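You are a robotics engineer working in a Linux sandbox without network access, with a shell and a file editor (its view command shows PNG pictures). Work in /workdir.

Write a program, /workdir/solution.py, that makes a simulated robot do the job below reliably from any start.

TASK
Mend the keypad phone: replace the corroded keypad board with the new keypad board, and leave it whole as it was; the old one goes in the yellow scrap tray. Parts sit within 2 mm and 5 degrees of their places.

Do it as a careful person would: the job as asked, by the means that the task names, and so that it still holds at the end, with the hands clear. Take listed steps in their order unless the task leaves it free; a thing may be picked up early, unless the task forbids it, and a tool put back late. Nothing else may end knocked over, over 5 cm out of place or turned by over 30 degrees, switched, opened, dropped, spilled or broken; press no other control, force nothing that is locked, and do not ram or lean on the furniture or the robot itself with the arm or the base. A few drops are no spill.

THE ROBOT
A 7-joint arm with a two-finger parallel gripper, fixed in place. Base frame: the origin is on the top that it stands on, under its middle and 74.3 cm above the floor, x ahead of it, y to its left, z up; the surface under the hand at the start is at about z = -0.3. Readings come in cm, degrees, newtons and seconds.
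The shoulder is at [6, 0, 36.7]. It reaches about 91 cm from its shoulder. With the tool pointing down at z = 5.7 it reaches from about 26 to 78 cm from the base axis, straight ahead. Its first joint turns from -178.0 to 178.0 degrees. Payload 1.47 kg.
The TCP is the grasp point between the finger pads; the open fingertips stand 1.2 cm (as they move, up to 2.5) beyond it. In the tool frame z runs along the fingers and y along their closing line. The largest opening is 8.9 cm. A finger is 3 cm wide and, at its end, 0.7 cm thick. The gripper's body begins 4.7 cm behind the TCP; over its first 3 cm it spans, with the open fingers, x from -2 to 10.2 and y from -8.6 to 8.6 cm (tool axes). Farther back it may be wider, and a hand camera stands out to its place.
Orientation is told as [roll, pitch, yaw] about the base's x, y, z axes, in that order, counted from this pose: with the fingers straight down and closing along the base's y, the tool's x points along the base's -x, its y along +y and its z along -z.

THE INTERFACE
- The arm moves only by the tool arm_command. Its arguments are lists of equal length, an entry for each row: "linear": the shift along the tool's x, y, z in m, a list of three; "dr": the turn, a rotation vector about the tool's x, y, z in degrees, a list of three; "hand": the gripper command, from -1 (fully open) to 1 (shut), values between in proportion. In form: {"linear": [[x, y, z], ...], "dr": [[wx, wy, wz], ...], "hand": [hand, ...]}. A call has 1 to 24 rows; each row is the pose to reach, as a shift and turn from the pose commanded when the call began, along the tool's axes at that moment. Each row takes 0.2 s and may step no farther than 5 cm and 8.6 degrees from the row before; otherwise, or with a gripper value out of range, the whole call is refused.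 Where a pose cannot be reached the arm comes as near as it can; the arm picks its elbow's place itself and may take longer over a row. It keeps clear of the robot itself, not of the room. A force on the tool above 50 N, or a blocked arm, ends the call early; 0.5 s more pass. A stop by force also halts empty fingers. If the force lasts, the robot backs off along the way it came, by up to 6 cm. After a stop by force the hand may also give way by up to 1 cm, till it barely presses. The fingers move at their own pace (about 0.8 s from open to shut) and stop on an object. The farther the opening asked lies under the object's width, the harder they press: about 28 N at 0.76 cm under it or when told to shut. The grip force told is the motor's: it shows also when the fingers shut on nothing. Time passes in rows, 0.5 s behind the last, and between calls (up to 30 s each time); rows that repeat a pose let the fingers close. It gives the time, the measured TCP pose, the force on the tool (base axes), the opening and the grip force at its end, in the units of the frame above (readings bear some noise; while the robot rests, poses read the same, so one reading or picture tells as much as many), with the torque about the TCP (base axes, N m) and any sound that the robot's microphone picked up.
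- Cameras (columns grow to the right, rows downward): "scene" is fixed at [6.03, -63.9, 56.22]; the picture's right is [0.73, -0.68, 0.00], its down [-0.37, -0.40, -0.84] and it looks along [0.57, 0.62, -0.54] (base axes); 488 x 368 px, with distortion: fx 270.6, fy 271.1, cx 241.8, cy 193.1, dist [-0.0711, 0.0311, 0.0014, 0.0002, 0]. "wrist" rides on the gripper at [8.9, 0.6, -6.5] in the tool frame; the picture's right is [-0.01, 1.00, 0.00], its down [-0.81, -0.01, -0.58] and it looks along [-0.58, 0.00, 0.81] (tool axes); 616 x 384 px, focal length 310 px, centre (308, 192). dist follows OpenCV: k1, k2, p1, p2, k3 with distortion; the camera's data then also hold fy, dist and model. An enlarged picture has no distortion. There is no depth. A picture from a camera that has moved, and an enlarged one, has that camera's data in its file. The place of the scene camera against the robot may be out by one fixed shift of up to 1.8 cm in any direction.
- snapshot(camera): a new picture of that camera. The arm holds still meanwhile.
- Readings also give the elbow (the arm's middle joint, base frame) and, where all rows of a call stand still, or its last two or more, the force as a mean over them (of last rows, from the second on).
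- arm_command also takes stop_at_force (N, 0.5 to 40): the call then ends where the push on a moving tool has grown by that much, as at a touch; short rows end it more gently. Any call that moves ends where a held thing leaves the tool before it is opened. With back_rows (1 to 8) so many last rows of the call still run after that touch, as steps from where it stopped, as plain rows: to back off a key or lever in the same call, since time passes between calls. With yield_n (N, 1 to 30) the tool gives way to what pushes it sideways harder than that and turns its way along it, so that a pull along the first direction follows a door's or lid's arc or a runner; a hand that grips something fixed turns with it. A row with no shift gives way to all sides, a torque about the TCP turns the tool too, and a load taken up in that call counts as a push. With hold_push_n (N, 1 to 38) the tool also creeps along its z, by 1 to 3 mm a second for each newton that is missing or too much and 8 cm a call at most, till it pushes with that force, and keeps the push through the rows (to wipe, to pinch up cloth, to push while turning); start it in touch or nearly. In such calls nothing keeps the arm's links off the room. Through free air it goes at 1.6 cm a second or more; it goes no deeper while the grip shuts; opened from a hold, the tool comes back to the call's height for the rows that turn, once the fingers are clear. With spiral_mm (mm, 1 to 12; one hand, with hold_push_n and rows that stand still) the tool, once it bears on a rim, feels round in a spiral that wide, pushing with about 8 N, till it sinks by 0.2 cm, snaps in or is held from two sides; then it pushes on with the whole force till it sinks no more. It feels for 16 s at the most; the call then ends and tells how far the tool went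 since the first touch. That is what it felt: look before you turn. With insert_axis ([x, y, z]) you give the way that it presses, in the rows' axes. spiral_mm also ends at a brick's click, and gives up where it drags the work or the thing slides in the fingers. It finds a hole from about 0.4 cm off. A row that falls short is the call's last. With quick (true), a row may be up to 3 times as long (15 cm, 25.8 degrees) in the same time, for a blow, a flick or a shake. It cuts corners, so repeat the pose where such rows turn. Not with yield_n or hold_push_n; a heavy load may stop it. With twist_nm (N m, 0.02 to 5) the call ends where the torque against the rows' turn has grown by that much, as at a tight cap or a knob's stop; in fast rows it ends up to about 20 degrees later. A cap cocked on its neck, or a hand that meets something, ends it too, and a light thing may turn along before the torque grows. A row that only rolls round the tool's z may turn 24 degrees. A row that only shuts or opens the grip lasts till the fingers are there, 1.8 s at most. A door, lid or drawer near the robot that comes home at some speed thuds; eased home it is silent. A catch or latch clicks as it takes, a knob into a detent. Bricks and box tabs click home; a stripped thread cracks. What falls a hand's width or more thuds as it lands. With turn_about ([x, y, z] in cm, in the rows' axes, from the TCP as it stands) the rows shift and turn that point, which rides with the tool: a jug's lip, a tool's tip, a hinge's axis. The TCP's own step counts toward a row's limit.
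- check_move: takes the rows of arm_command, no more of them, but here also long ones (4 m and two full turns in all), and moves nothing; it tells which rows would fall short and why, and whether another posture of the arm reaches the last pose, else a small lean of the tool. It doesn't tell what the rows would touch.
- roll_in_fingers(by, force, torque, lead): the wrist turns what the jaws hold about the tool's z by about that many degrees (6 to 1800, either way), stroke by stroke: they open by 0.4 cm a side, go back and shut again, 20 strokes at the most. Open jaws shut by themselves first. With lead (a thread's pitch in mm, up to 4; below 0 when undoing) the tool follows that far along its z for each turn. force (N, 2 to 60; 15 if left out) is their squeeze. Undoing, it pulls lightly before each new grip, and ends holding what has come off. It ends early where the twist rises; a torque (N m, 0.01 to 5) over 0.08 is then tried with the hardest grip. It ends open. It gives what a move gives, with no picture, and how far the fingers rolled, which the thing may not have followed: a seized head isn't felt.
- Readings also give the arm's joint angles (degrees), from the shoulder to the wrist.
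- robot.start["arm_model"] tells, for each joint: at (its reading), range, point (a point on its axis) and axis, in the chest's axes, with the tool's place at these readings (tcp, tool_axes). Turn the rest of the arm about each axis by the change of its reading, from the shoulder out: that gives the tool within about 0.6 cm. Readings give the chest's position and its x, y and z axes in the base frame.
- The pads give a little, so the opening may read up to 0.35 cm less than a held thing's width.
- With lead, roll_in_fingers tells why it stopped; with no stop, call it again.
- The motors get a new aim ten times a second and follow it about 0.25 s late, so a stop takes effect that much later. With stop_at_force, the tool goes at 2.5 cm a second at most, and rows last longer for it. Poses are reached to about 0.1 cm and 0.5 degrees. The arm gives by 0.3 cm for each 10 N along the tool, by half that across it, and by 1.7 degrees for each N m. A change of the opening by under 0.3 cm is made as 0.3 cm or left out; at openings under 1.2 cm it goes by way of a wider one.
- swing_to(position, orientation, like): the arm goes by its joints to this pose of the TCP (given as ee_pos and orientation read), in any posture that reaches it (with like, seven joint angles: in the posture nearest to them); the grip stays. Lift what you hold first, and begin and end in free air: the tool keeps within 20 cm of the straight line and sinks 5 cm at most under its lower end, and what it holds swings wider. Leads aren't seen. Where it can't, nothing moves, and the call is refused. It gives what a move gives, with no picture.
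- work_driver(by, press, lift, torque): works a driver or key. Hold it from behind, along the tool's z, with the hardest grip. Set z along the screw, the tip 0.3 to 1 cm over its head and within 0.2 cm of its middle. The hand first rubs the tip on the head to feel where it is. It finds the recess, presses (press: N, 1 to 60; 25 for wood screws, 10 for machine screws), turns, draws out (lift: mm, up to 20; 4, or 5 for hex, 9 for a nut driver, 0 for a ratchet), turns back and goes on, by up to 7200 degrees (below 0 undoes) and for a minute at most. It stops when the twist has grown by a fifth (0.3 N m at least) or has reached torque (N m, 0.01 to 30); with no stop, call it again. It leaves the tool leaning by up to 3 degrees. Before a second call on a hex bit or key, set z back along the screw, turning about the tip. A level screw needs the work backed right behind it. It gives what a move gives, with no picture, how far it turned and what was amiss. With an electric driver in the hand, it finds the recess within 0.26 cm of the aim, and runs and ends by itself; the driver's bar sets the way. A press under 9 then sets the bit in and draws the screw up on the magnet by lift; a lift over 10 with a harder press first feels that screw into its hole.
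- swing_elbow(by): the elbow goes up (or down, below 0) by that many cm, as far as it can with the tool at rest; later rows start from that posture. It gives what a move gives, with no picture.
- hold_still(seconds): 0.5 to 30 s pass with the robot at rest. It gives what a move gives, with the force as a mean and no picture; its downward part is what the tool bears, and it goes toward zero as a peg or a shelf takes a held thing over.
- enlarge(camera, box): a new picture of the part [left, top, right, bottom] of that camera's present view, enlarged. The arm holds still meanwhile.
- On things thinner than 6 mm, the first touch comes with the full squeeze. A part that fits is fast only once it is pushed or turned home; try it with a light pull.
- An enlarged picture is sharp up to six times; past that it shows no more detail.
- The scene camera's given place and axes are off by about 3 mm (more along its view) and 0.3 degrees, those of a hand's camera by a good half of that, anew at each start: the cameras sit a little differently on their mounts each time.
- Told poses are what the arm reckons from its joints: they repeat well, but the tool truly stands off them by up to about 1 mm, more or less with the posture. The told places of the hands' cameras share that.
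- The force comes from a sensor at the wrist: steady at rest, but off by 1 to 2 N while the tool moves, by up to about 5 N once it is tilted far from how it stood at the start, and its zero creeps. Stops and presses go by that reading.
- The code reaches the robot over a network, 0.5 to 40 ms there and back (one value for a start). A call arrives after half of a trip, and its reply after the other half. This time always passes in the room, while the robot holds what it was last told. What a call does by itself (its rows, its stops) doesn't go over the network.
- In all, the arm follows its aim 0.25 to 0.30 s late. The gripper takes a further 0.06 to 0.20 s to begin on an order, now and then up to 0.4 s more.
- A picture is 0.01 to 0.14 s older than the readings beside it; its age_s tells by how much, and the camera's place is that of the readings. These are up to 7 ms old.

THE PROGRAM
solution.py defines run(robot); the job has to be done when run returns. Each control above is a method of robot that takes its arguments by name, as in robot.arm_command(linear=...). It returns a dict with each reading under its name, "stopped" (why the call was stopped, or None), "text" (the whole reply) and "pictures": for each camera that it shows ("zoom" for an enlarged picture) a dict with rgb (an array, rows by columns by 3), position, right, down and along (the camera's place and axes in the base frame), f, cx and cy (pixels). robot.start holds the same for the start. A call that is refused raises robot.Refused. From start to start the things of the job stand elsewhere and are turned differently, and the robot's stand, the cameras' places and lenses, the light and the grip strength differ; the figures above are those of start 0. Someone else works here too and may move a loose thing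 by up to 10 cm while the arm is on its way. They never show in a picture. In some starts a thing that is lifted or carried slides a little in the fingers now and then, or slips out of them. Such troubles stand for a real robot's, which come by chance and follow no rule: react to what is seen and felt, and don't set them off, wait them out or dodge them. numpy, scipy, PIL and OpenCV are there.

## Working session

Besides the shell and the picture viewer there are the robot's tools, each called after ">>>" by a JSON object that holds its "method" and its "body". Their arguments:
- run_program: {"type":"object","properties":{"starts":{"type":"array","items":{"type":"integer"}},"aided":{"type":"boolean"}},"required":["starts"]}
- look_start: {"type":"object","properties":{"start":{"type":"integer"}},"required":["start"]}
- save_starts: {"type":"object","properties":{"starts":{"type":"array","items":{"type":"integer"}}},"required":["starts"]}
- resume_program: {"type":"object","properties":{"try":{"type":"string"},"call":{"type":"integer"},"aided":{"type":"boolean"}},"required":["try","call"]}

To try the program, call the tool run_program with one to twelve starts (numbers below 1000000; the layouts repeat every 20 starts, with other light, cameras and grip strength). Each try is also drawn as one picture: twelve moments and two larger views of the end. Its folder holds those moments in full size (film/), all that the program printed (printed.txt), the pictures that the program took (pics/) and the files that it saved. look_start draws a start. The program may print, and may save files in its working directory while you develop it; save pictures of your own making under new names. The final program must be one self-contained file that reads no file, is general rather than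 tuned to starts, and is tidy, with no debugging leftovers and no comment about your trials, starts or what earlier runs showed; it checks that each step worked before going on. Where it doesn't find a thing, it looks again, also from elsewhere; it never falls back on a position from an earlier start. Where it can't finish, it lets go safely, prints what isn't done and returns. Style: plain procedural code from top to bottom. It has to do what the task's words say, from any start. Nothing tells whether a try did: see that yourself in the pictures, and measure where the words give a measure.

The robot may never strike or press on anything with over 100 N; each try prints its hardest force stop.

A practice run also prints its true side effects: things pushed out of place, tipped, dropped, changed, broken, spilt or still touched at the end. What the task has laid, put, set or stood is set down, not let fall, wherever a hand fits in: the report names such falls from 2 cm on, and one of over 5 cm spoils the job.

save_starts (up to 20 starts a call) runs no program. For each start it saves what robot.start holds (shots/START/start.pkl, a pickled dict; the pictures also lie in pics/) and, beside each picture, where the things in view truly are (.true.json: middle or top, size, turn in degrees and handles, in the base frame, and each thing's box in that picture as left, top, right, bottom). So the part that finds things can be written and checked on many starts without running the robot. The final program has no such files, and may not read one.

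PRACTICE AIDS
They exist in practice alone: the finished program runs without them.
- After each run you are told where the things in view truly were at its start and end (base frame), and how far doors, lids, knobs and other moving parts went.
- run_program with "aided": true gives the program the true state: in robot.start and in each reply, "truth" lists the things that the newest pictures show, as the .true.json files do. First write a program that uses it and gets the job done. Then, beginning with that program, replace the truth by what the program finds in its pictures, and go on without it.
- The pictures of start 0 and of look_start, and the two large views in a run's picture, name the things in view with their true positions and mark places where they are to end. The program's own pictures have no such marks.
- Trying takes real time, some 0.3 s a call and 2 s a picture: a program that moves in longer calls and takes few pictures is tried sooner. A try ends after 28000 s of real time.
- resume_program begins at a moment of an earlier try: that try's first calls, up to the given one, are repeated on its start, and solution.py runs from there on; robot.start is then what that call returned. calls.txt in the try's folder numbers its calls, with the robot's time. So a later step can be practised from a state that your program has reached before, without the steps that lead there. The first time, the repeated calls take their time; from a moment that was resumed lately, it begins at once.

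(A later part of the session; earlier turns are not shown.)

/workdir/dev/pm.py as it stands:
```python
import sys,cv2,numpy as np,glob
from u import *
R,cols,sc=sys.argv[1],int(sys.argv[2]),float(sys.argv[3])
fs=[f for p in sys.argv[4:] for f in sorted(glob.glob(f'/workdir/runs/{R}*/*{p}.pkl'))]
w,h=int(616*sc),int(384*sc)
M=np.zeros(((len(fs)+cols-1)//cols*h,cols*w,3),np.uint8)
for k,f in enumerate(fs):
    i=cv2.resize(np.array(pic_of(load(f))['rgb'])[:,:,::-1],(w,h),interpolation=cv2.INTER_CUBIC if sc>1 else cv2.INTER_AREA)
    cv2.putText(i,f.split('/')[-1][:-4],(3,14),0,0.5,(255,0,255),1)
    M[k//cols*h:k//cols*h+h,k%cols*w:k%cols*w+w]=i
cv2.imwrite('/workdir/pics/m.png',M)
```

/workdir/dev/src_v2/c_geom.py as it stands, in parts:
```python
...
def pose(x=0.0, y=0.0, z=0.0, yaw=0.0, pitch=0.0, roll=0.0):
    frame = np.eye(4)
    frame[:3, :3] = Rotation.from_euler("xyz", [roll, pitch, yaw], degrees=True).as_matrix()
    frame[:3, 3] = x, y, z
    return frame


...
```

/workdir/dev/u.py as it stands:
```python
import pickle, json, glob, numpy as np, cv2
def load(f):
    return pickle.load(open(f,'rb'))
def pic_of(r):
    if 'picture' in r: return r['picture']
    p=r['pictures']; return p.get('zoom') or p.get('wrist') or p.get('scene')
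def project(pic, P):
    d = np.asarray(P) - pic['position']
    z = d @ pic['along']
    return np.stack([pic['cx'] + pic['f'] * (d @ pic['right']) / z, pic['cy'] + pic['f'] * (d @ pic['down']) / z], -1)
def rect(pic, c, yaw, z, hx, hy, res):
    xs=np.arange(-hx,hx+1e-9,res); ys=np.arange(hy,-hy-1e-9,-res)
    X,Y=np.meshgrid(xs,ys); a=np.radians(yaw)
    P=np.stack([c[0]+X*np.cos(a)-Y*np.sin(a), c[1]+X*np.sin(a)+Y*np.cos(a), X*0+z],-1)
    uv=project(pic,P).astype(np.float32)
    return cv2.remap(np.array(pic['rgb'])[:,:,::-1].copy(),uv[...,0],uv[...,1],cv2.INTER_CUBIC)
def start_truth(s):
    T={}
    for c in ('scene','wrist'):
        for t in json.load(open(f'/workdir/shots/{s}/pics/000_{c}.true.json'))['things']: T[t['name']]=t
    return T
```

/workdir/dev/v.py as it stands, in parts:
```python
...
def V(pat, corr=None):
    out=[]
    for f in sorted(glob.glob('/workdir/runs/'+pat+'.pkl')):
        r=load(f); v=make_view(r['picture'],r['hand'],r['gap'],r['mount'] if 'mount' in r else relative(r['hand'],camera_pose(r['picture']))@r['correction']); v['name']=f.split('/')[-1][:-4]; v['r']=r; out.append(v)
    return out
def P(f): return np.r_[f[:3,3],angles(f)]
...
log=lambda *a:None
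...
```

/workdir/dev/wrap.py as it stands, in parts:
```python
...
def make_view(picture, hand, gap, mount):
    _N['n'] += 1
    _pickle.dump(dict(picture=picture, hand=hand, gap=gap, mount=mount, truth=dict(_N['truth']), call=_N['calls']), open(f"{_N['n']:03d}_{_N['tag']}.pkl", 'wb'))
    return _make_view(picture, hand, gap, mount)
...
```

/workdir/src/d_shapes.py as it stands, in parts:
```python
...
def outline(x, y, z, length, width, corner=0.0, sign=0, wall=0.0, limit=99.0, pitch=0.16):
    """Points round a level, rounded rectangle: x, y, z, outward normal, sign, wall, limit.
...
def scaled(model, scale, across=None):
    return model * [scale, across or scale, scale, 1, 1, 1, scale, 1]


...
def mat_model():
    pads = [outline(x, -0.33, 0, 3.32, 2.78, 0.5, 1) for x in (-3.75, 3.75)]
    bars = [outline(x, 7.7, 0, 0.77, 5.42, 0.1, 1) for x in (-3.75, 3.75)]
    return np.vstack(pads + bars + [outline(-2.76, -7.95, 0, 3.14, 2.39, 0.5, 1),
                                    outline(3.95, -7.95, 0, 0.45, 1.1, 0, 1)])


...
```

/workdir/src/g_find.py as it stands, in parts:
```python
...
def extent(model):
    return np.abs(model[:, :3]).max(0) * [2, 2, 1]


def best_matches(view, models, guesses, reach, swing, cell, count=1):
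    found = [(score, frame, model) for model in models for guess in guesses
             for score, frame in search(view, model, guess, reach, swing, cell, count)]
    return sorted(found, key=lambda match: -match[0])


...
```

View /workdir/pics/m.png

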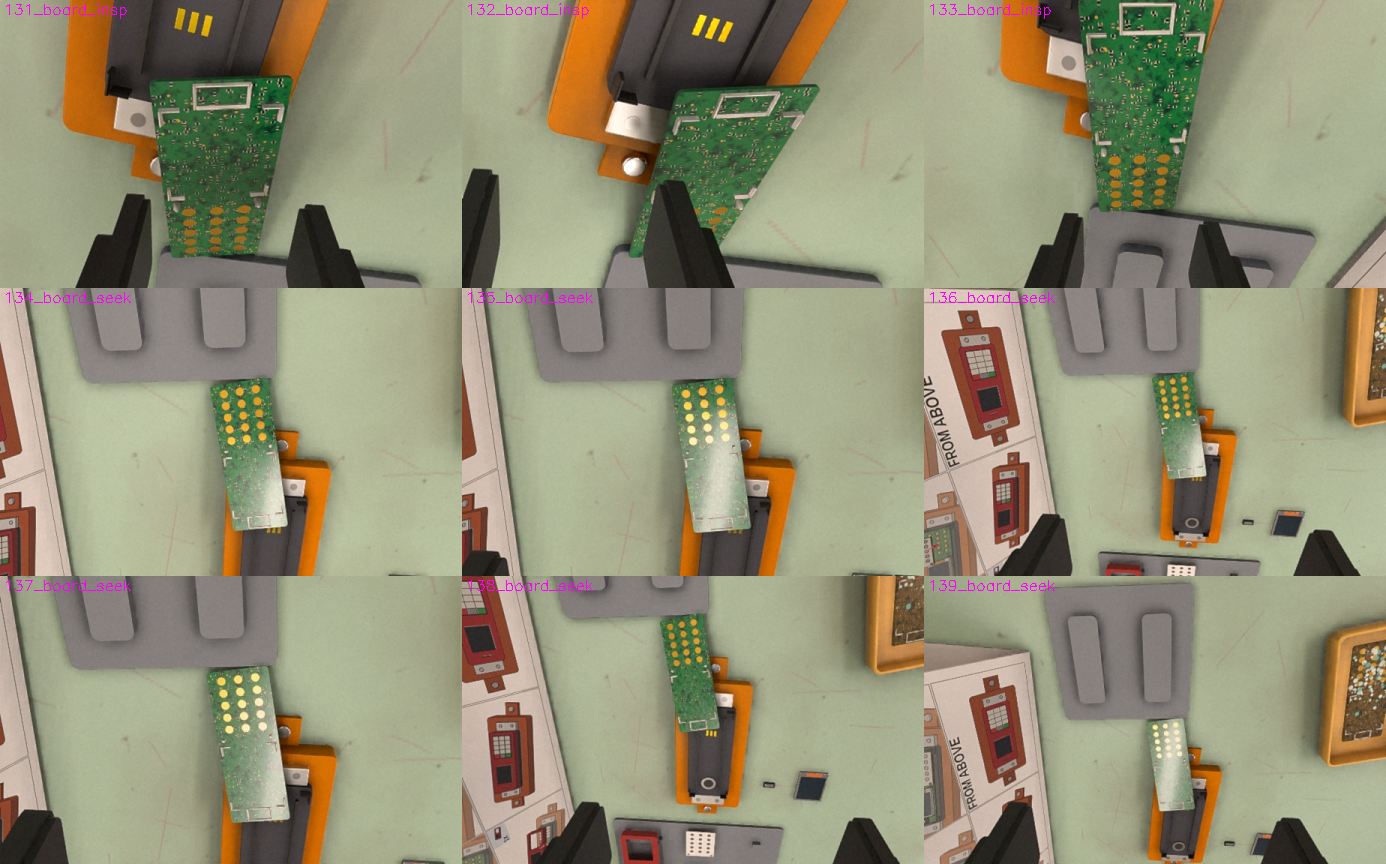

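```bash
cd /workdir/dev && python pm.py 049_start12 3 0.75 '14[4-9]_*' '15[0-2]_*'; bash L 049_start12 | grep -n "^\[6[4-6][0-9]" ; sed -n 690,720p ../runs/049_start12/calls.txt
```

```text
229:[640|146] miss [-.015 .01 .002 -.295 .102 .008] [102.0, 91.5, -58.6, 120.8, 24.0, 19.6, 94.6]
230:[641|146] grip -.015 .005 [55.35, 14.08, 4.78] [-.6, 64.1, 134.1] F [.8, -.4, .2] gap 1.32 grip 18.0 []
231:[644|147] measure earpiece 1 [-.082 .03 -. .023] .66 free [-.113 .03 -.043 -.046 2.905 -.042] 1.0 bow .0
232:[644|147] below 0
233:[644|147] up [55.34, 14.08, 5.83] [-.6, 64.1, 134.1] F [.5, -.2, .1] gap 1.32 grip 19.2 []
234:[644|147] TRUE oblong earpiece [56.5, 12.9, 3.6] [.6, 1.3, .3] 44.0 90 [3.3, 3.9]
235:[647|148] measure earpiece 1 [. .052 -. 1.806] .66 free [-.031 .044 -.043 .119 2.955 -.253] 1.0 bow .0
236:[647|148] below 0
237:[648|148] hover [.357 -.039 .124 .027 .057 .108] [25.9, 43.7, -17.3, 104.6, 32.2, 44.5, 32.5]
238:[649|148] down [57.56, 11.89, 4.62] [.1, -12.0, 134.5] F [.0, -.2, .8] gap 1.32 grip 18.1 ['stopped in row 6: the force on the tool changed by']
239:[650|148] at [-.012 -.061 .05 .027 -.043 .108]
240:[662|151] measure earpiece 3 [-.58 .128 -.112 .024] .21 free [.046 -.04 -.005 .055 -.832 -.214] .22 bow .0
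241:[662|151] measure earpiece 3 [-.193 .709 .024 .002] .13 free [.021 -.002 -.002 .622 .016 .466] .19 bow .0
242:[662|151] measure earpiece 3 [-.353 .715 .047 .071] .25 free [-.117 -.231 -.016 .002 .945 -.184] .25 bow .0
243:[662|151] LOCATE earpiece [-.58 .128 -.112 .024 -. .] .21 True .3
244:[662|151] TRUE oblong earpiece [55.3, 14.1, 5.1] [.6, 1.3, .3] 135.0 168 [4.9, 5.4]
690 886.5 s hold_still
691 886.5 s enlarge
692 887.5 s hold_still
693 887.5 s enlarge
694 894.9 s arm_command
695 895.9 s hold_still
696 895.9 s enlarge
697 897.0 s arm_command
698 898.0 s hold_still
699 898.0 s enlarge
700 898.8 s arm_command
701 899.8 s hold_still
702 899.8 s enlarge
703 902.0 s arm_command
704 903.0 s hold_still
705 903.0 s enlarge
706 904.2 s arm_command
707 905.2 s hold_still
708 905.2 s enlarge
709 905.9 s arm_command
710 906.9 s hold_still
711 907.0 s enlarge
712 909.2 s arm_command
713 910.2 s hold_still
714 910.2 s enlarge
715 911.3 s arm_command
716 912.3 s hold_still
717 912.3 s enlarge
718 913.3 s arm_command
719 914.3 s hold_still
720 914.3 s enlarge
```

View /workdir/pics/m.png

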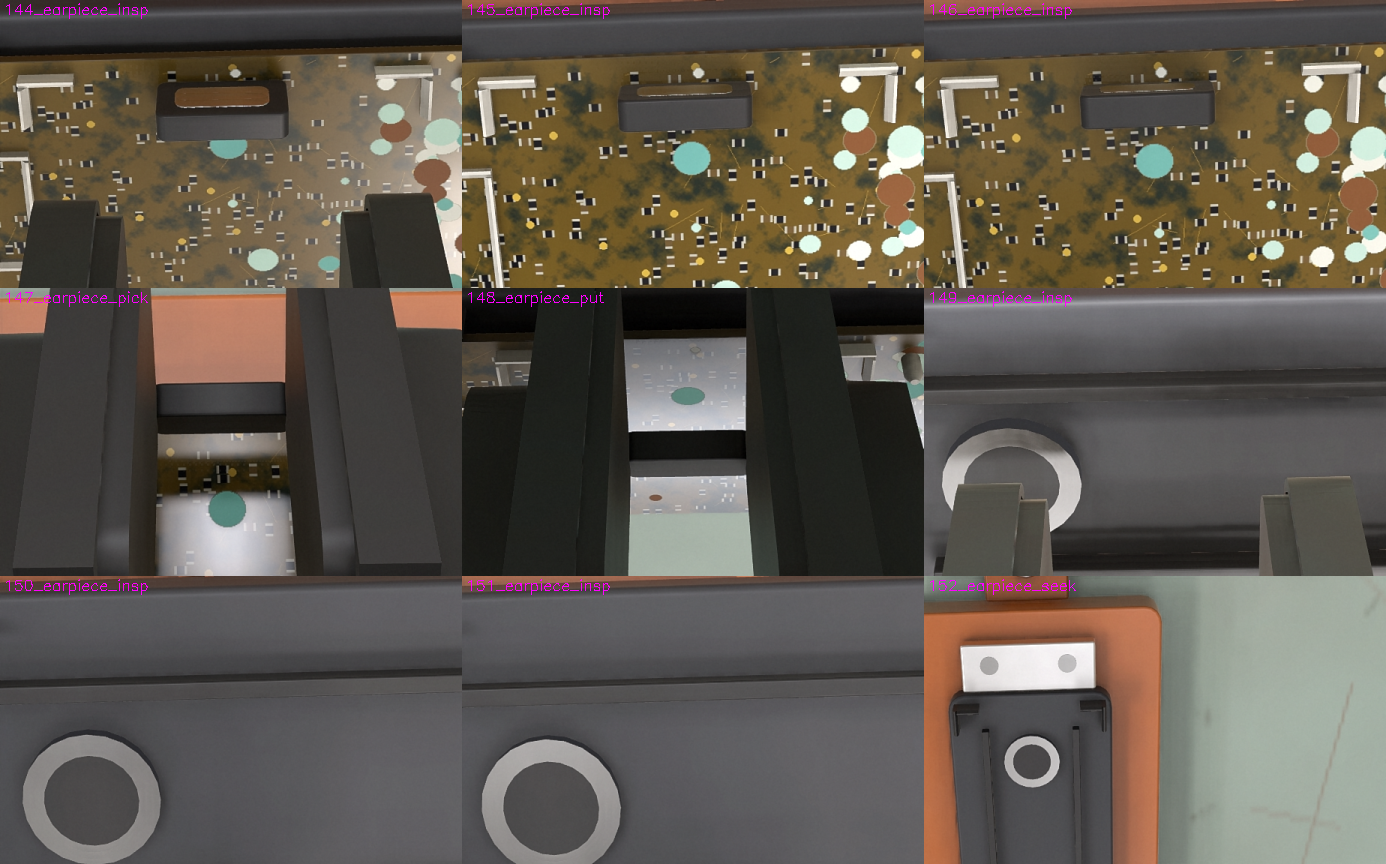

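```bash
cd /workdir/dev && cat v.py | head -40; cat u.py | head -30; cat > t23.py <<'E'
from v import *
import re,glob
rows=[]
for d in sorted(glob.glob('/workdir/runs/04[029]_*'))+sorted(glob.glob('/workdir/runs/039_*')):
    L=[l for l in open(d+'/log.txt') if 'hunt spare' in l]
    if not L: continue
    l=L[-1]; n=int(re.match(r'\[\d+\|(\d+)',l)[1]); p=[float(x) for x in l.split('[')[-1].strip(' ]\n').split()]
    D=load(glob.glob(f'{d}/{n:03d}_*.pkl')[0]); t=D['truth'].get('spare parts mat')
    view=make_view(D['picture'],D['hand'],D['gap'],D['mount'])
    sizes = np.linspace(0.925, 1.075, 5)
    models = [scaled(mat_model(), x, y) for x in sizes for y in sizes]
    s,f,m=best_matches(view,models,[pose(*p)],1.2,2,.08)[0]
    print(d[-11:],round(s,2),extent(m)[:2]/extent(mat_model())[:2],P(f)[:4],t and list(t.values())[1:4])
E
python t23.py
```

```text
import sys; sys.path.insert(0,'/workdir/dev')
from u import load, pic_of, glob
for f in sorted(glob.glob('/workdir/src/*.py')): exec(compile(open(f).read(),f,'exec'))
np.set_printoptions(precision=3,suppress=True,linewidth=150)
def V(pat, corr=None):
    out=[]
    for f in sorted(glob.glob('/workdir/runs/'+pat+'.pkl')):
        r=load(f); v=make_view(r['picture'],r['hand'],r['gap'],r['mount'] if 'mount' in r else relative(r['hand'],camera_pose(r['picture']))@r['correction']); v['name']=f.split('/')[-1][:-4]; v['r']=r; out.append(v)
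    return out
def P(f): return np.r_[f[:3,3],angles(f)]
def draw(view, items, k=2):
    im=cv2.resize((view['rgb']*(0.6+0.4*view['free'][...,None])+40*(1-view['free'][...,None])).astype(np.uint8)[:,:,::-1],None,fx=k,fy=k,interpolation=cv2.INTER_CUBIC)
    for model,frame in items:
        pts,err,sl,cl=edge_errors(view,model,frame,TIGHT)
        for p,e,c in zip(project(view,apply(frame,pts)),err,cl):
            cv2.circle(im,tuple(np.round((p+.5)*k-.5).astype(int)),1 if k<2 else 2,(255,120,0) if abs(e)<.02 and c>.3 else (255,0,255),-1)
    cv2.putText(im,view.get('name',''),(3,14),0,.5,(255,0,255),1)
    return im
def grid(view, frame, hx, hy, cell, s=1):
    im,_=plan_view(view,frame,max(hx,hy)*s,cell*s); n=len(im)//2; im=im.astype(np.uint8)[:,:,::-1].copy(); o=im.copy()
    for t in np.arange(-20,20,.5):
        k=int(round(n+t/cell)); col=(255,255,0) if t%1==0 else (255,0,255)
        cv2.line(o,(k,0),(k,2*n),col,1); cv2.line(o,(0,k),(2*n,k),col,1)
    im=cv2.addWeighted(im,.7,o,.3,0); a,b=int(hx/cell),int(hy/cell)
    return im[n-b:n+b,n-a:n+a]
def mont(ims,cols,f='/workdir/pics/m.png'):
    h=max(i.shape[0] for i in ims); w=max(i.shape[1] for i in ims); M=np.zeros(((len(ims)+cols-1)//cols*h,cols*w,3),np.uint8)
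    for k,i in enumerate(ims): M[k//cols*h:k//cols*h+i.shape[0],k%cols*w:k%cols*w+i.shape[1]]=i
    cv2.imwrite(f,M)
def refine(groups, fn, par, fixed=(), iters=10, w0=.12, spread=(1,1,1,.2,.2,10)):
    """groups: list of [views, frame, scale]; fn(**par)->model"""
    names=[k for k in par if k not in fixed]; par=dict(par); p0=dict(par); n=len(names)
    st=[g[1] for g in groups]
    for w in np.r_[np.geomspace(w0,TIGHT,iters),TIGHT,TIGHT]:
        M=fn(**par); dM=[fn(**{**par,k:par[k]+1e-7}) for k in names]; rows=[]
        for gi,(vs,f,s) in enumerate(groups):
            for v in vs:
                pts,err,sl,cl=edge_errors(v,scaled(M,s),f,w)
                allp,sh=seen_edges(scaled(M,s),f,v); sh&=sample(v['free'],project(v,apply(f,allp))[None])[0]>.99
                J=np.zeros((len(err),n+6*len(groups)))
import pickle, json, glob, numpy as np, cv2
def load(f):
    return pickle.load(open(f,'rb'))
def pic_of(r):
    if 'picture' in r: return r['picture']
    p=r['pictures']; return p.get('zoom') or p.get('wrist') or p.get('scene')
def project(pic, P):
    d = np.asarray(P) - pic['position']
    z = d @ pic['along']
    return np.stack([pic['cx'] + pic['f'] * (d @ pic['right']) / z, pic['cy'] + pic['f'] * (d @ pic['down']) / z], -1)
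def rect(pic, c, yaw, z, hx, hy, res):
    xs=np.arange(-hx,hx+1e-9,res); ys=np.arange(hy,-hy-1e-9,-res)
    X,Y=np.meshgrid(xs,ys); a=np.radians(yaw)
    P=np.stack([c[0]+X*np.cos(a)-Y*np.sin(a), c[1]+X*np.sin(a)+Y*np.cos(a), X*0+z],-1)
    uv=project(pic,P).astype(np.float32)
    return cv2.remap(np.array(pic['rgb'])[:,:,::-1].copy(),uv[...,0],uv[...,1],cv2.INTER_CUBIC)
def start_truth(s):
    T={}
    for c in ('scene','wrist'):
        for t in json.load(open(f'/workdir/shots/{s}/pics/000_{c}.true.json'))['things']: T[t['name']]=t
    return T
/040_start0 0.92 [1.038 0.925] [26.627 26.29   0.87  -5.159] [[26.5, 26.6, 0.2], [14.2, 21.9, 1.2], -6.0]
040_start15 0.94 [1.    1.038] [31.235 24.951  0.37  -6.667] [[31.3, 25.0, -0.2], [13.2, 23.9, 1.2], -7.0]
040_start16 0.88 [0.925 0.925] [ 44.9     1.272   0.47  -43.333] [[45.1, 1.5, 0.0], [12.6, 21.5, 1.2], -44.0]
/040_start2 0.93 [1.    1.038] [  59.152   24.672    0.87  -138.556] [[59.3, 24.7, 0.2], [13.4, 24.2, 1.1], -138.0]
/040_start4 0.87 [0.963 1.038] [26.901 26.193  0.67  -1.056] [[26.7, 26.1, 0.2], [12.9, 23.7, 1.1], -1.0]
/040_start6 0.9 [1.    1.038] [  55.461   20.052    0.67  -139.944] [[55.7, 19.9, 0.2], [13.4, 23.4, 1.2], -140.0]
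/040_start8 0.9 [1. 1.] [26.343 26.292  0.87   2.333] [[25.9, 26.5, 0.2], [13.6, 23.2, 1.1], 3.0]
/042_start0 0.91 [1.038 0.962] [26.405 26.57   0.78  -5.502] [[26.5, 26.6, 0.2], [14.2, 21.9, 1.2], -6.0]
/042_start1 0.75 [1.075 0.962] [  64.873   34.441    0.986 -128.749] [[65.0, 34.5, 0.4], [14.7, 22.5, 1.2], -128.0]
042_start16 0.92 [0.925 0.925] [ 45.13    1.45    0.558 -43.464] [[45.1, 1.5, 0.0], [12.6, 21.5, 1.2], -44.0]
/042_start2 0.95 [1.    1.038] [  59.321   24.775    0.814 -138.51 ] [[59.3, 24.7, 0.2], [13.4, 24.2, 1.1], -138.0]
/042_start4 0.79 [0.963 1.038] [26.692 26.042  0.765 -1.103] [[26.7, 26.1, 0.2], [12.9, 23.7, 1.1], -1.0]
/042_start6 0.93 [1. 1.] [  55.622   19.943    0.698 -139.67 ] [[55.7, 19.9, 0.2], [13.4, 23.4, 1.2], -140.0]
/042_start8 0.81 [1. 1.] [26.119 26.416  0.812  2.689] [[25.9, 26.5, 0.2], [13.6, 23.2, 1.1], 3.0]
/042_start9 0.93 [1. 1.] [  57.644   21.186    1.165 -136.792] [[57.7, 21.2, 0.6], [13.6, 22.8, 1.2], -137.0]
/049_start0 0.79 [1.038 0.925] [18.625 27.293  0.787 -5.443] [[26.5, 26.6, 0.2], [14.2, 21.9, 1.2], -6.0]
049_start12 0.9 [1.075 0.925] [  68.466   25.366    0.948 -135.103] [[68.4, 25.2, 0.5], [14.2, 21.7, 1.2], -136.0]
049_start16 0.93 [0.925 0.925] [ 45.102   1.41    0.558 -43.449] [[45.1, 1.5, 0.0], [12.6, 21.5, 1.2], -44.0]
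/049_start2 0.95 [1.    1.038] [  59.253   24.71     0.837 -138.488] [[59.3, 24.7, 0.2], [13.4, 24.2, 1.1], -138.0]
/049_start4 0.79 [0.963 1.038] [26.728 26.098  0.754 -1.034] [[26.7, 26.1, 0.2], [12.9, 23.7, 1.1], -1.0]
/049_start6 0.89 [1. 1.] [  55.722   20.013    0.694 -139.123] [[55.7, 19.9, 0.2], [13.4, 23.4, 1.2], -140.0]
/049_start8 0.78 [1. 1.] [26.057 26.494  0.801  2.645] [[25.9, 26.5, 0.2], [13.6, 23.2, 1.1], 3.0]
/049_start9 0.94 [1. 1.] [  57.624   21.337    1.163 -136.761] [[57.7, 21.2, 0.6], [13.6, 22.8, 1.2], -137.0]
```

```bash
cd /workdir/dev && cat > t23.py <<'E'
from v import *
import re,glob
_m=mat_model
def mat2(): return np.vstack([_m(), outline(0,0,-0.75,13.55,23.05,0.5,wall=0.35,pitch=0.25)])
for d in sorted(glob.glob('/workdir/runs/04[29]_*')):
  for l in [l for l in open(d+'/log.txt') if 'hunt spare' in l]:
    n=int(re.match(r'\[\d+\|(\d+)',l)[1]); p=[float(x) for x in l.split('[')[-1].strip(' ]\n').split()]
    if float(l.split()[5])<.4: continue
    view=V(f'{d.split("/")[-1]}/{n:03d}_*')[0]; t=view['r']['truth'].get('spare parts mat')
    sizes = np.linspace(0.925, 1.075, 5)
    models = [scaled(mat2(), x, y) for x in sizes for y in sizes]
    s,f,m=best_matches(view,models,[pose(*p)],1.2,2,.08)[0]
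    while True:
        n-=1; w=V(f'{d.split("/")[-1]}/{n:03d}_*')[0]
        if w['f']<340: break
    under=pose(*w['camera'][:2,3],p[2],p[3])
    R=[(round(s,2),P(f)[:2].round(1).tolist()) for s,f,_ in best_matches(w,[models[12]],[under],32,12,.25,3)]
    print(d[-11:],round(s,2),extent(m)[:2]/extent(mat2())[:2],P(f)[:2].round(1),t and list(t.values())[1][:2],R)
E
python t23.py
```

```text
/042_start0 0.28 [1.038 0.963] [34.1 25.7] [26.5, 26.6] [(0.38, [26.9, 25.9]), (0.35, [26.5, 26.5]), (0.32, [60.3, 33.9])]
/042_start0 0.9 [1.038 0.963] [26.4 26.6] [26.5, 26.6] [(0.6, [26.5, 26.5]), (0.44, [26.0, 26.5]), (0.35, [18.6, 27.5])]
/042_start1 0.74 [1.075 0.963] [64.9 34.4] [65.0, 34.5] [(0.45, [64.8, 34.1]), (0.3, [50.0, 27.0]), (0.28, [64.5, 33.7])]
042_start16 0.81 [0.925 0.925] [45.1  1.4] [45.1, 1.5] [(0.49, [44.9, 1.4]), (0.36, [41.7, 4.9]), (0.35, [67.5, 16.2])]
/042_start2 0.87 [1.    1.038] [59.3 24.8] [59.3, 24.7] [(0.68, [59.2, 25.0]), (0.44, [61.8, 22.0]), (0.39, [58.9, 24.4])]
/042_start4 0.7 [0.963 1.038] [26.8 26. ] [26.7, 26.1] [(0.58, [26.5, 26.3]), (0.43, [26.0, 26.5]), (0.35, [27.0, 26.0])]
/042_start6 0.78 [1. 1.] [55.7 19.9] [55.7, 19.9] [(0.76, [55.8, 19.9]), (0.44, [55.4, 19.6]), (0.4, [67.3, 33.1])]Traceback (most recent call last):
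  File "/workdir/dev/t23.py", line 14, in <module>
    n-=1; w=V(f'{d.split("/")[-1]}/{n:03d}_*')[0]
            ~~~~~~~~~~~~~~~~~~~~~~~~~~~~~~~~~~^^^
IndexError: list index out of range
```

```bash
cd /workdir && bash dev/L 049_start12 | sed -n '/TRANSFER old board rest 1/,$p' | grep -v "TRUE new\|charging\|hunt\|measure" | head -n 30 | cut -c1-160; echo ---2; bash dev/L 049_start2 "STOPPED|CARRY|REACH" ; bash dev/L 049_start2 | grep -B12 -A8 "CARRY STOPPED" | grep -v "TRUE new\|measure\|below"; echo ---4;  bash dev/L 049_start4 | sed -n '/HARNESS DROP (.new/,/TRANSFER new board seat 8/p' | grep -v "TRUE corr\|measure\|below\|LOCATE" | cut -c1-150
```

```text
[1287|371] TRANSFER old board rest 1 [-25.093 28.403 -.128 -.324 -2.673 -.111] False
[1288|371] lean 1
[1288|371] clearances [np.float64(-.0), np.float64(0.37), np.float64(0.13), np.float64(-.13)]
[1300|374] LOCATE old board [-.009 .01 .027 -.088 .389 1.009] .65 True .3
[1300|374] TRUE corroded keypad board [66.1, 4.0, .1] [9.8, 3.8, .4] -140.0 178 [-.3, .5]
[1300|374] TRANSFER old board rest 2 [-25.103 28.413 -.102 -.413 -2.285 .903] False
[1301|374] lean 1
[1301|374] clearances [np.float64(-.01), np.float64(0.36), np.float64(0.1), np.float64(-.12)]
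[1313|377] LOCATE old board [.011 -.02 .006 .049 -.026 -.048] .63 True .3
[1313|377] TRUE corroded keypad board [66.1, 4.0, .1] [9.8, 3.8, .4] -140.0 178 [-.3, .5]
[1313|377] TRANSFER old board rest 3 [-25.093 28.393 -.096 -.364 -2.312 .853] False
[1314|377] lean 1
[1314|377] clearances [np.float64(0.0), np.float64(0.37), np.float64(0.11), np.float64(-.11)]
[1326|380] LOCATE old board [.008 .01 -.012 .008 -.194 -.786] .61 True .3
[1326|380] TRUE corroded keypad board [66.1, 4.0, .1] [9.8, 3.8, .4] -140.0 178 [-.3, .5]
[1326|380] TRANSFER old board rest 4 [-25.084 28.404 -.107 -.359 -2.506 .066] False
[1327|380] lean 1
[1327|380] clearances [np.float64(0.02), np.float64(0.4), np.float64(0.15), np.float64(-.1)]
[1327|380] DRAG old board [66.136 4.003 .424 . . .]
[1332|380] dragged [67.69, 3.89, 2.94] [.0, 10.8, -179.9] F [-.4, -.6, 3.4] gap .0 grip 22.0 []
[1333|380] STOPPED [67.65, 3.9, 3.38] [-.1, 11.2, -179.9] F [.3, -.5, .6] gap .39 grip .0 ['stopped in row 3: the held thing left the tool; th']
[1335|380] dragged [68.26, 3.85, 3.01] [-.1, 11.1, -179.9] F [-.2, -.3, 3.3] gap .39 grip .0 []
[1338|380] dragged [68.8, 3.89, 2.96] [-.1, 11.2, -179.9] F [-.2, -.3, 3.7] gap .0 grip 21.9 []
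[1339|380] STOPPED [68.86, 3.85, 3.43] [-.1, 11.2, -179.9] F [.5, -.2, .5] gap .39 grip .2 ['stopped in row 3: the held thing left the tool; th']
[1341|380] dragged [69.47, 3.92, 2.96] [-.1, 11.0, -180.0] F [-.8, -.2, 3.2] gap .0 grip 22.4 []
[1342|380] STOPPED [69.39, 3.92, 3.41] [-.1, 10.9, -179.9] F [.2, -.3, .6] gap .39 grip .1 ['stopped in row 3: the held thing left the tool; th']
[1353|383] LOCATE old board [-.691 -.438 .025 -.104 .102 1.122] .47 True .3
[1353|383] TRUE corroded keypad board [68.6, 4.7, .1] [9.8, 3.8, .4] -140.0 178 [-.3, .5]
[1362|386] TRANSFER old board rest 5 [-27.454 29.408 -.117 -.394 -2.306 1.082] False
[1363|386] lean 1
---2
[751|165] STOPPED [22.18, 6.58, 3.2] [-.1, -.3, -116.7] F [.2, -.1, .2] gap 4.71 grip .5 ['stopped in row 7: the held thing left the tool; th']
[751|165] CARRY STOPPED
[765|169] REACH [20.43, 3.1, 26.55] [-.1, -.2, -116.7] F [.5, .0, .1] gap 4.71 grip .0 ['out of reach, approached as far as the arm can: ro']
[935|207] STOPPED [41.94, 24.54, 2.65] [.1, -11.1, 151.6] F [.1, -.8, 1.8] gap .84 grip .0 ['stopped in row 3: the force on the tool passed its']
[734|164] TRUE corroded keypad board [42.0, 12.4, 2.7] [11.0, 4.2, .5] -148.0 3 [2.2, 3.1]
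[734|164] TRANSFER old board rest 1 [-14.039 15.181 2.435 -31.886 -2.422 -.053] False
[737|164] lean .7
[737|164] clearances [np.float64(0.34), np.float64(0.71), np.float64(0.46), np.float64(0.22)]
[744|164] miss [-.003 .018 .012 -.117 .222 -.152] [18.2, 23.8, .5, 143.8, -2.1, 14.6, -10.7]
[745|164] grip .012 .012 [42.09, 12.39, 4.63] [.1, -2.6, -148.6] F [.1, -.3, .6] gap 4.23 grip 18.1 []
[748|165] up [42.09, 12.4, 5.69] [.2, -2.6, -148.6] F [.2, -.5, -.1] gap 4.23 grip 15.2 []
[748|165] TRUE corroded keypad board [42.0, 12.4, 3.8] [11.0, 4.2, .5] -149.0 3 [3.3, 4.3]
[751|165] STOPPED [22.18, 6.58, 3.2] [-.1, -.3, -116.7] F [.2, -.1, .2] gap 4.71 grip .5 ['stopped in row 7: the held thing left the tool; th']
[751|165] CARRY STOPPED
[751|165] TRUE corroded keypad board [22.1, 6.6, .3] [11.0, 4.2, .5] -117.0 0 [.0, .5]
[764|169] LOCATE old board [.016 -.051 .059 -.488 -. .] .73 True .3
[764|169] TRUE corroded keypad board [22.1, 6.6, .3] [11.0, 4.2, .5] -117.0 0 [.0, .5]
---4
[1120|280] HARNESS DROP ('new board', 'seat') .13
[1131|283] TRUE new keypad board [65.6, 28.2, .9] [9.9, 3.8, .4] -7.0 0 [.7, 1.2]
[1140|286] TRANSFER new board seat 1 [19.867 3.888 -1.132 -5.764 -.134 -.424] False
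[1141|286] lean 1
[1141|286] clearances [np.float64(0.93), np.float64(1.25), np.float64(0.94), np.float64(0.93)]
[1148|286] miss [-.021 -.021 -.008 .097 -.066 -.176] [5.5, 67.5, 31.3, 70.0, -38.0, 52.7, -129.3]
[1149|286] grip .165 .182 [65.58, 28.47, 3.21] [-.3, -.3, -6.6] F [-.2, 3.8, 3.7] gap 3.65 grip 1.5 []
[1149|286] PICK FAILED new board 
[1160|289] TRUE new keypad board [65.6, 28.3, .9] [9.9, 3.8, .4] -7.0 0 [.7, 1.2]
[1160|289] TRANSFER new board seat 2 [19.884 3.927 -1.152 -5.69 -. .] False
[1161|289] lean 1
[1161|289] clearances [np.float64(0.94), np.float64(1.25), np.float64(0.94), np.float64(0.94)]
[1170|290] top .042
[1178|290] miss [.017 .003 .015 -.166 -.2 -.24] [38.5, 55.5, -13.4, 92.3, -3.9, 17.2, 42.8]
[1179|290] grip .001 .008 [66.01, 28.35, 3.74] [-.2, 19.8, 173.1] F [.1, 1.0, 1.5] gap 3.48 grip 17.9 []
[1180|290] STOPPED [66.0, 28.35, 4.79] [-.3, 19.8, 173.1] F [.1, .7, 1.0] gap 2.33 grip .1 ['stopped in row 8: the held thing left the tool; th']
[1182|291] up [65.99, 28.36, 4.77] [-.3, 19.8, 173.1] F [.0, .7, 1.0] gap 3.2 grip .0 []
[1182|291] TRUE new keypad board [65.6, 28.0, .9] [9.9, 3.8, .4] -7.0 0 [.7, 1.2]
[1182|291] PICK FAILED new board bite 
[1196|294] TRUE new keypad board [65.5, 27.7, .9] [9.9, 3.8, .4] -4.0 0 [.7, 1.2]
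[1205|297] TRANSFER new board seat 3 [19.757 3.321 -1.147 -3.078 -. -.] False
[1209|297] clearances [np.float64(0.94), np.float64(1.25), np.float64(0.94), np.float64(0.94)]
[1217|297] miss [-.021 .032 .047 .113 .1 .5] [4.6, 72.9, 34.9, 60.5, -39.9, 57.2, -135.5]
[1218|297] grip .215 .147 [68.25, 27.82, 3.18] [.4, -.2, -4.0] F [-.5, 3.0, 4.0] gap 3.6 grip 1.2 []
[1218|297] PICK FAILED new board 
[1230|300] TRUE new keypad board [65.5, 27.4, .9] [9.9, 3.8, .4] -4.0 0 [.7, 1.2]
[1230|300] TRANSFER new board seat 4 [19.753 3.086 -1.161 -2.562 . .] False
[1231|300] lean 1
[1231|300] clearances [np.float64(0.93), np.float64(1.24), np.float64(0.93), np.float64(0.93)]
[1241|300] miss [-.022 -.01 .011 -.004 -. -.] [.0, 63.9, 35.5, 80.8, -43.4, 49.3, -127.3]
[1242|300] grip .165 .131 [62.66, 27.8, 3.13] [.3, -.1, -3.5] F [-.6, 4.0, 3.7] gap 3.65 grip 1.6 []
[1242|300] PICK FAILED new board 
[1254|303] TRUE new keypad board [65.7, 26.8, .9] [9.9, 3.8, .4] -12.0 0 [.7, 1.2]
[1263|306] TRANSFER new board seat 5 [19.981 2.439 -1.159 -11.19 -. -.] False
[1267|306] clearances [np.float64(0.93), np.float64(1.24), np.float64(0.93), np.float64(0.93)]
[1267|306] DRAG new board [65.664 26.901 1.054 . . .]
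[1272|306] dragged [67.32, 26.79, 3.54] [.1, -10.6, .0] F [-.8, .9, 4.0] gap .0 grip 22.4 []
[1273|306] STOPPED [67.3, 26.82, 3.96] [.1, -10.6, .0] F [-.4, 1.2, 1.3] gap .4 grip .1 ['stopped in row 3: the held thing left the tool; th']
[1275|306] dragged [67.88, 26.84, 3.54] [.3, -10.7, -.2] F [-.6, .8, 4.6] gap .0 grip 22.0 []
[1276|306] STOPPED [67.86, 26.86, 3.97] [.3, -10.6, -.1] F [-.1, 1.1, 1.4] gap .4 grip .0 ['stopped in row 3: the held thing left the tool; th']
[1278|306] dragged [68.46, 26.91, 3.54] [.4, -10.4, -.1] F [-.9, 2.1, 3.6] gap .0 grip 21.7 []
[1279|306] STOPPED [68.46, 26.84, 4.05] [.4, -10.6, -.2] F [-.2, .8, 1.7] gap .4 grip .0 ['stopped in row 3: the held thing left the tool; th']
[1281|306] dragged [69.04, 26.85, 3.53] [.6, -10.2, -.1] F [-.6, 2.3, 4.1] gap .0 grip 22.2 []
[1282|306] STOPPED [69.03, 26.83, 3.94] [.6, -10.6, -.2] F [-.4, 1.0, 1.4] gap .4 grip .1 ['stopped in row 3: the held thing left the tool; th']
[1293|309] TRUE new keypad board [65.7, 26.8, .9] [9.9, 3.8, .4] -12.0 0 [.7, 1.2]
[1302|312] TRANSFER new board seat 6 [20.811 2.282 -1.171 -11.239 -. .] False
[1306|312] clearances [np.float64(0.92), np.float64(1.23), np.float64(0.92), np.float64(0.92)]
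[1315|312] miss [-.055 .061 .071 .073 .2 .4] [3.1, 68.0, 32.4, 69.6, -38.1, 52.6, -126.0]
[1316|312] grip .215 .191 [66.5, 27.07, 3.18] [.7, .0, -12.4] F [-.3, 4.1, 5.5] gap 3.6 grip 1.2 []
[1316|312] PICK FAILED new board 
[1327|315] TRUE new keypad board [65.7, 27.0, .9] [9.9, 3.8, .4] -11.0 0 [.7, 1.2]
[1336|318] TRANSFER new board seat 7 [20.058 2.658 -1.159 -10.026 . -.] False
[1337|318] lean 1
[1337|318] clearances [np.float64(0.93), np.float64(1.24), np.float64(0.93), np.float64(0.93)]
[1346|319] top .049
[1358|319] miss [.004 .011 .01 .057 .2 -.121] [40.4, 55.6, -16.2, 93.0, -1.4, 17.6, 45.0]
[1359|319] grip .031 .028 [66.18, 27.07, 3.76] [-.1, 20.2, 169.0] F [-.2, 1.4, 2.0] gap 3.45 grip 17.0 []
[1362|320] up [66.19, 27.06, 4.79] [-.1, 20.2, 169.0] F [.3, 1.1, 1.3] gap 3.45 grip 17.3 []
[1362|320] TRUE new keypad board [65.8, 27.0, 2.0] [9.9, 3.8, .4] -11.0 0 [1.7, 2.2]
[1378|321] hover [-.009 -.001 .611 .169 -. .094] [62.0, 33.7, -25.8, 139.5, -5.2, -5.6, 48.0]
[1379|321] down [46.12, 24.84, 4.88] [-.1, 20.2, 179.1] F [.1, 1.2, 2.4] gap 3.45 grip 17.6 ['stopped in row 10: the force on the tool changed b']
[1380|321] at [. .029 -.039 .169 -. .094]
[1392|324] TRUE new keypad board [45.7, 24.7, 2.1] [9.9, 3.8, .4] -1.0 0 [1.9, 2.3]
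[1392|324] TRANSFER new board seat 8 [-.01 -.004 -.002 .213 . .] True
```

```bash
cd /workdir && bash dev/L 049_start2 | grep -B12 -A10 "^\[935|" | grep -v "TRUE new\|below" | cut -c1-170; cat src/c_geom.py | sed -n '/def tip_length/,$p'; grep -c . runs/049_start2/calls.txt; grep -h "grip .*\[" runs/049_*/log.txt | grep -E "gap (1\.[2-5]|0\.[3-7])" | sed 's/  */ /g' | cut -c1-130 | head -40
```

```text
[908|200] candidate True .4 .99 [43.058 24.464 1.096 150.466 . .]
[908|200] candidate False .7 .73 [48.018 18.892 1.096 130.779 . .]
[917|204] triangulated False .4 [42.468 24.298 -.443 151.155 -2.096 -2.283] .83
[917|204] triangulated False .7 [48.332 19.477 2.889 130.716 4.497 4.797] .46
[926|207] measure earpiece 3 [-.027 .035 .049 .42] .71 free [-.029 .032 .049 -.03 .227 -.6] .72 bow .0
[926|207] measure earpiece 3 [-.029 .035 .034 .317] .79 free [-.025 .029 .039 .011 -1.602 -1.057] .79 bow .0
[926|207] measure earpiece 3 [-.444 .068 .008 -1.782] .5 free [.118 -. -.305 -.478 .003 -2.993] .63 bow .0
[926|207] SOUGHT earpiece [42.475 24.254 -.394 151.575 . -.] .71 True .4
[926|207] TRUE oblong earpiece [42.5, 24.3, -.2] [.7, 1.5, .4] 151.0 0 [-.4, .0]
[926|207] TRANSFER earpiece seat 1 [-1.207 -9.844 -2.674 -69.933 . -.] False
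[926|207] clearances [np.float64(-.02), np.float64(0.13), np.float64(-.21), np.float64(-.21)]
[934|207] miss [-.008 -.069 .05 .025 -.2 .205] [32.2, 34.1, .3, 127.6, 22.5, 25.6, 39.9]
[935|207] STOPPED [41.94, 24.54, 2.65] [.1, -11.1, 151.6] F [.1, -.8, 1.8] gap .84 grip .0 ['stopped in row 3: the force on the tool passed its']
[936|207] grip .645 .137 [41.95, 24.64, 2.62] [.0, -11.0, 151.6] F [-.2, -1.6, 4.6] gap .84 grip .1 []
[936|207] PICK FAILED earpiece 
[947|210] measure earpiece 3 [.161 -.247 .027 -7.035] .71 free [.179 -.253 .041 -8.447 -4.148 -.495] .77 bow .0
[947|210] measure earpiece 3 [.156 -.245 .02 -8.125] .79 free [.158 -.243 .034 -8.203 -2.184 .604] .79 bow .0
[947|210] measure earpiece 3 [-.299 -.209 .019 -7.367] .48 free [.236 -.235 .045 -7.333 -2.007 3.35] .61 bow .0
[947|210] LOCATE earpiece [.161 -.247 .027 -7.035 -. .] .71 True .4
[947|210] TRUE oblong earpiece [42.4, 24.6, -.2] [.7, 1.5, .4] 143.0 0 [-.4, .0]
[947|210] TRANSFER earpiece seat 2 [-1.384 -10.08 -2.66 -76.968 -. .] False
[947|210] clearances [np.float64(-.01), np.float64(0.14), np.float64(-.2), np.float64(-.2)]
[965|210] miss [-.026 .005 .019 -.334 . .065] [59.6, 35.6, -20.4, 134.7, 5.8, 9.4, 73.1]
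def tip_length(gap):
    """How far the fingertips stand beyond the TCP at this opening."""
    return np.sqrt(5.3 ** 2 - ((gap - 1.9) / 2) ** 2) - 2.78

1861
[445|88] grip -0.005 0.011 [56.7, 15.11, 5.1] [-0.1, -11.0, -135.4] F [0.0, -0.4, 0.2] gap 1.32 grip 16.9 []
[448|89] up [56.68, 15.08, 6.15] [-0.1, -11.0, -135.4] F [-0.1, -0.4, 0.0] gap 1.32 grip 17.1 []
[601|141] grip -0.015 0.013 [51.4, 19.61, 2.91] [0.0, -10.9, -40.0] F [0.0, -0.5, 0.3] gap 1.32 grip 18.2 []
[604|142] up [51.41, 19.62, 3.98] [0.0, -10.9, -39.9] F [0.0, -0.3, 0.1] gap 1.32 grip 18.6 []
[612|143] down [55.86, 13.59, 5.25] [0.0, -8.0, 134.5] F [0.2, 0.0, 0.9] gap 1.32 grip 18.2 ['stopped in row 8: the force on the t
[641|146] grip -0.015 0.005 [55.35, 14.08, 4.78] [-0.6, 64.1, 134.1] F [0.8, -0.4, 0.2] gap 1.32 grip 18.0 []
[644|147] up [55.34, 14.08, 5.83] [-0.6, 64.1, 134.1] F [0.5, -0.2, 0.1] gap 1.32 grip 19.2 []
[649|148] down [57.56, 11.89, 4.62] [0.1, -12.0, 134.5] F [0.0, -0.2, 0.8] gap 1.32 grip 18.1 ['stopped in row 6: the force on the
[848|226] STOPPED [57.2, 22.84, 3.31] [-0.1, -11.0, -179.8] F [-0.1, -0.3, 0.8] gap 0.39 grip 0.1 ['stopped in row 3: the held thi
[850|226] dragged [56.59, 22.81, 2.76] [-0.1, -11.0, -179.9] F [0.1, -0.6, 0.5] gap 0.39 grip 0.2 []
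[853|226] dragged [56.15, 22.82, 2.58] [-0.1, -10.8, -179.9] F [1.8, -0.8, 3.1] gap 0.39 grip 0.0 []
[856|226] dragged [55.45, 22.94, 2.59] [-0.2, -11.0, -179.7] F [-0.5, 0.6, 3.3] gap 0.36 grip 0.1 []
[997|275] grip -0.015 0.009 [57.18, 22.96, 2.93] [-0.1, -10.9, -176.4] F [0.0, -0.6, 0.8] gap 1.32 grip 15.8 []
[1000|276] up [57.17, 22.96, 3.95] [-0.1, -10.9, -176.4] F [0.1, -0.5, 0.9] gap 1.32 grip 16.1 []
[1007|277] down [56.03, 13.37, 5.21] [0.0, -7.9, 134.4] F [-0.4, -0.3, 1.1] gap 1.32 grip 16.7 []
[1067|297] grip -0.005 0.012 [58.11, 10.96, 3.94] [-0.1, -10.9, -46.0] F [0.0, -0.9, 1.1] gap 1.32 grip 18.3 []
[1070|298] up [58.11, 10.92, 5.06] [-0.1, -10.9, -46.0] F [0.0, -0.6, 0.6] gap 1.32 grip 17.7 []
[1080|299] down [52.91, 21.93, 2.62] [0.2, -10.9, 44.5] F [-0.1, -0.5, 1.0] gap 1.32 grip 18.3 ['stopped in row 7: the force on th
[1333|380] STOPPED [67.65, 3.9, 3.38] [-0.1, 11.2, -179.9] F [0.3, -0.5, 0.6] gap 0.39 grip 0.0 ['stopped in row 3: the held thing
[1335|380] dragged [68.26, 3.85, 3.01] [-0.1, 11.1, -179.9] F [-0.2, -0.3, 3.3] gap 0.39 grip 0.0 []
[1339|380] STOPPED [68.86, 3.85, 3.43] [-0.1, 11.2, -179.9] F [0.5, -0.2, 0.5] gap 0.39 grip 0.2 ['stopped in row 3: the held thin
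[1342|380] STOPPED [69.39, 3.92, 3.41] [-0.1, 10.9, -179.9] F [0.2, -0.3, 0.6] gap 0.39 grip 0.1 ['stopped in row 3: the held thin
[668|135] grip 0.038 0.000 [55.5, -9.77, 4.78] [0.1, -10.9, -43.6] F [1.1, -0.1, 0.0] gap 1.31 grip 14.8 []
[671|136] up [55.52, -9.79, 5.92] [0.0, -10.9, -43.6] F [1.2, -0.2, -0.5] gap 1.31 grip 14.4 []
[910|219] grip 0.008 0.060 [46.86, -15.09, 2.25] [0.1, -11.3, -85.1] F [0.7, -0.7, 2.5] gap 1.34 grip 17.8 []
[913|220] up [46.85, -15.15, 3.2] [0.1, -11.3, -85.1] F [1.6, 0.0, -0.7] gap 1.34 grip 17.5 []
[920|221] down [57.19, -10.65, 4.68] [0.0, -11.4, -133.6] F [1.3, -0.3, 0.1] gap 1.34 grip 17.4 ['stopped in row 6: the force on t
[951|224] grip 0.008 0.022 [56.58, -11.32, 4.44] [0.2, 63.7, -133.3] F [1.6, -1.4, 0.7] gap 1.34 grip 18.1 []
[954|225] up [56.61, -11.24, 5.51] [0.2, 63.7, -133.3] F [1.4, -1.4, 0.5] gap 1.34 grip 17.4 []
[960|226] down [58.97, -8.75, 4.31] [-0.1, -12.6, -133.5] F [1.4, -0.1, 0.4] gap 1.34 grip 17.3 ['stopped in row 6: the force on t
[982|229] grip -0.002 0.002 [56.53, -11.3, 4.42] [-0.6, 63.8, -134.1] F [1.5, -1.4, 0.5] gap 1.34 grip 17.3 []
[985|230] up [56.53, -11.29, 5.54] [-0.6, 63.8, -134.1] F [1.5, -1.3, 0.3] gap 1.34 grip 17.4 []
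[990|231] down [58.81, -9.01, 4.23] [-0.3, -12.2, -133.7] F [1.4, -0.9, 0.5] gap 1.34 grip 17.8 ['stopped in row 6: the force on t
[1012|234] grip 0.008 0.007 [57.04, -10.82, 4.68] [0.0, -10.9, -133.5] F [1.4, -0.5, -0.2] gap 1.34 grip 17.5 []
[1015|235] up [57.03, -10.85, 5.71] [0.0, -10.9, -133.5] F [1.4, -0.1, -0.3] gap 1.34 grip 17.7 []
[1022|236] down [49.97, -14.88, 2.25] [-0.1, -11.1, -43.6] F [1.8, 0.1, 0.3] gap 1.34 grip 15.3 ['stopped in row 7: the force on t
[419|89] grip 0.015 -0.006 [47.6, 15.59, 5.18] [-0.1, -10.7, -138.6] F [0.0, -0.6, 0.0] gap 1.47 grip 17.9 []
[422|90] up [47.55, 15.59, 6.25] [-0.1, -10.7, -138.6] F [0.1, -0.4, -0.2] gap 1.47 grip 18.6 []
[521|117] grip 0.010 0.016 [41.94, 22.51, 2.42] [0.2, -11.3, -89.5] F [0.3, -0.9, 1.9] gap 0.69 grip 24.8 []
[524|118] up [41.94, 22.5, 3.47] [0.1, -11.3, -89.5] F [0.0, -0.4, -0.4] gap 0.69 grip 24.1 []
```

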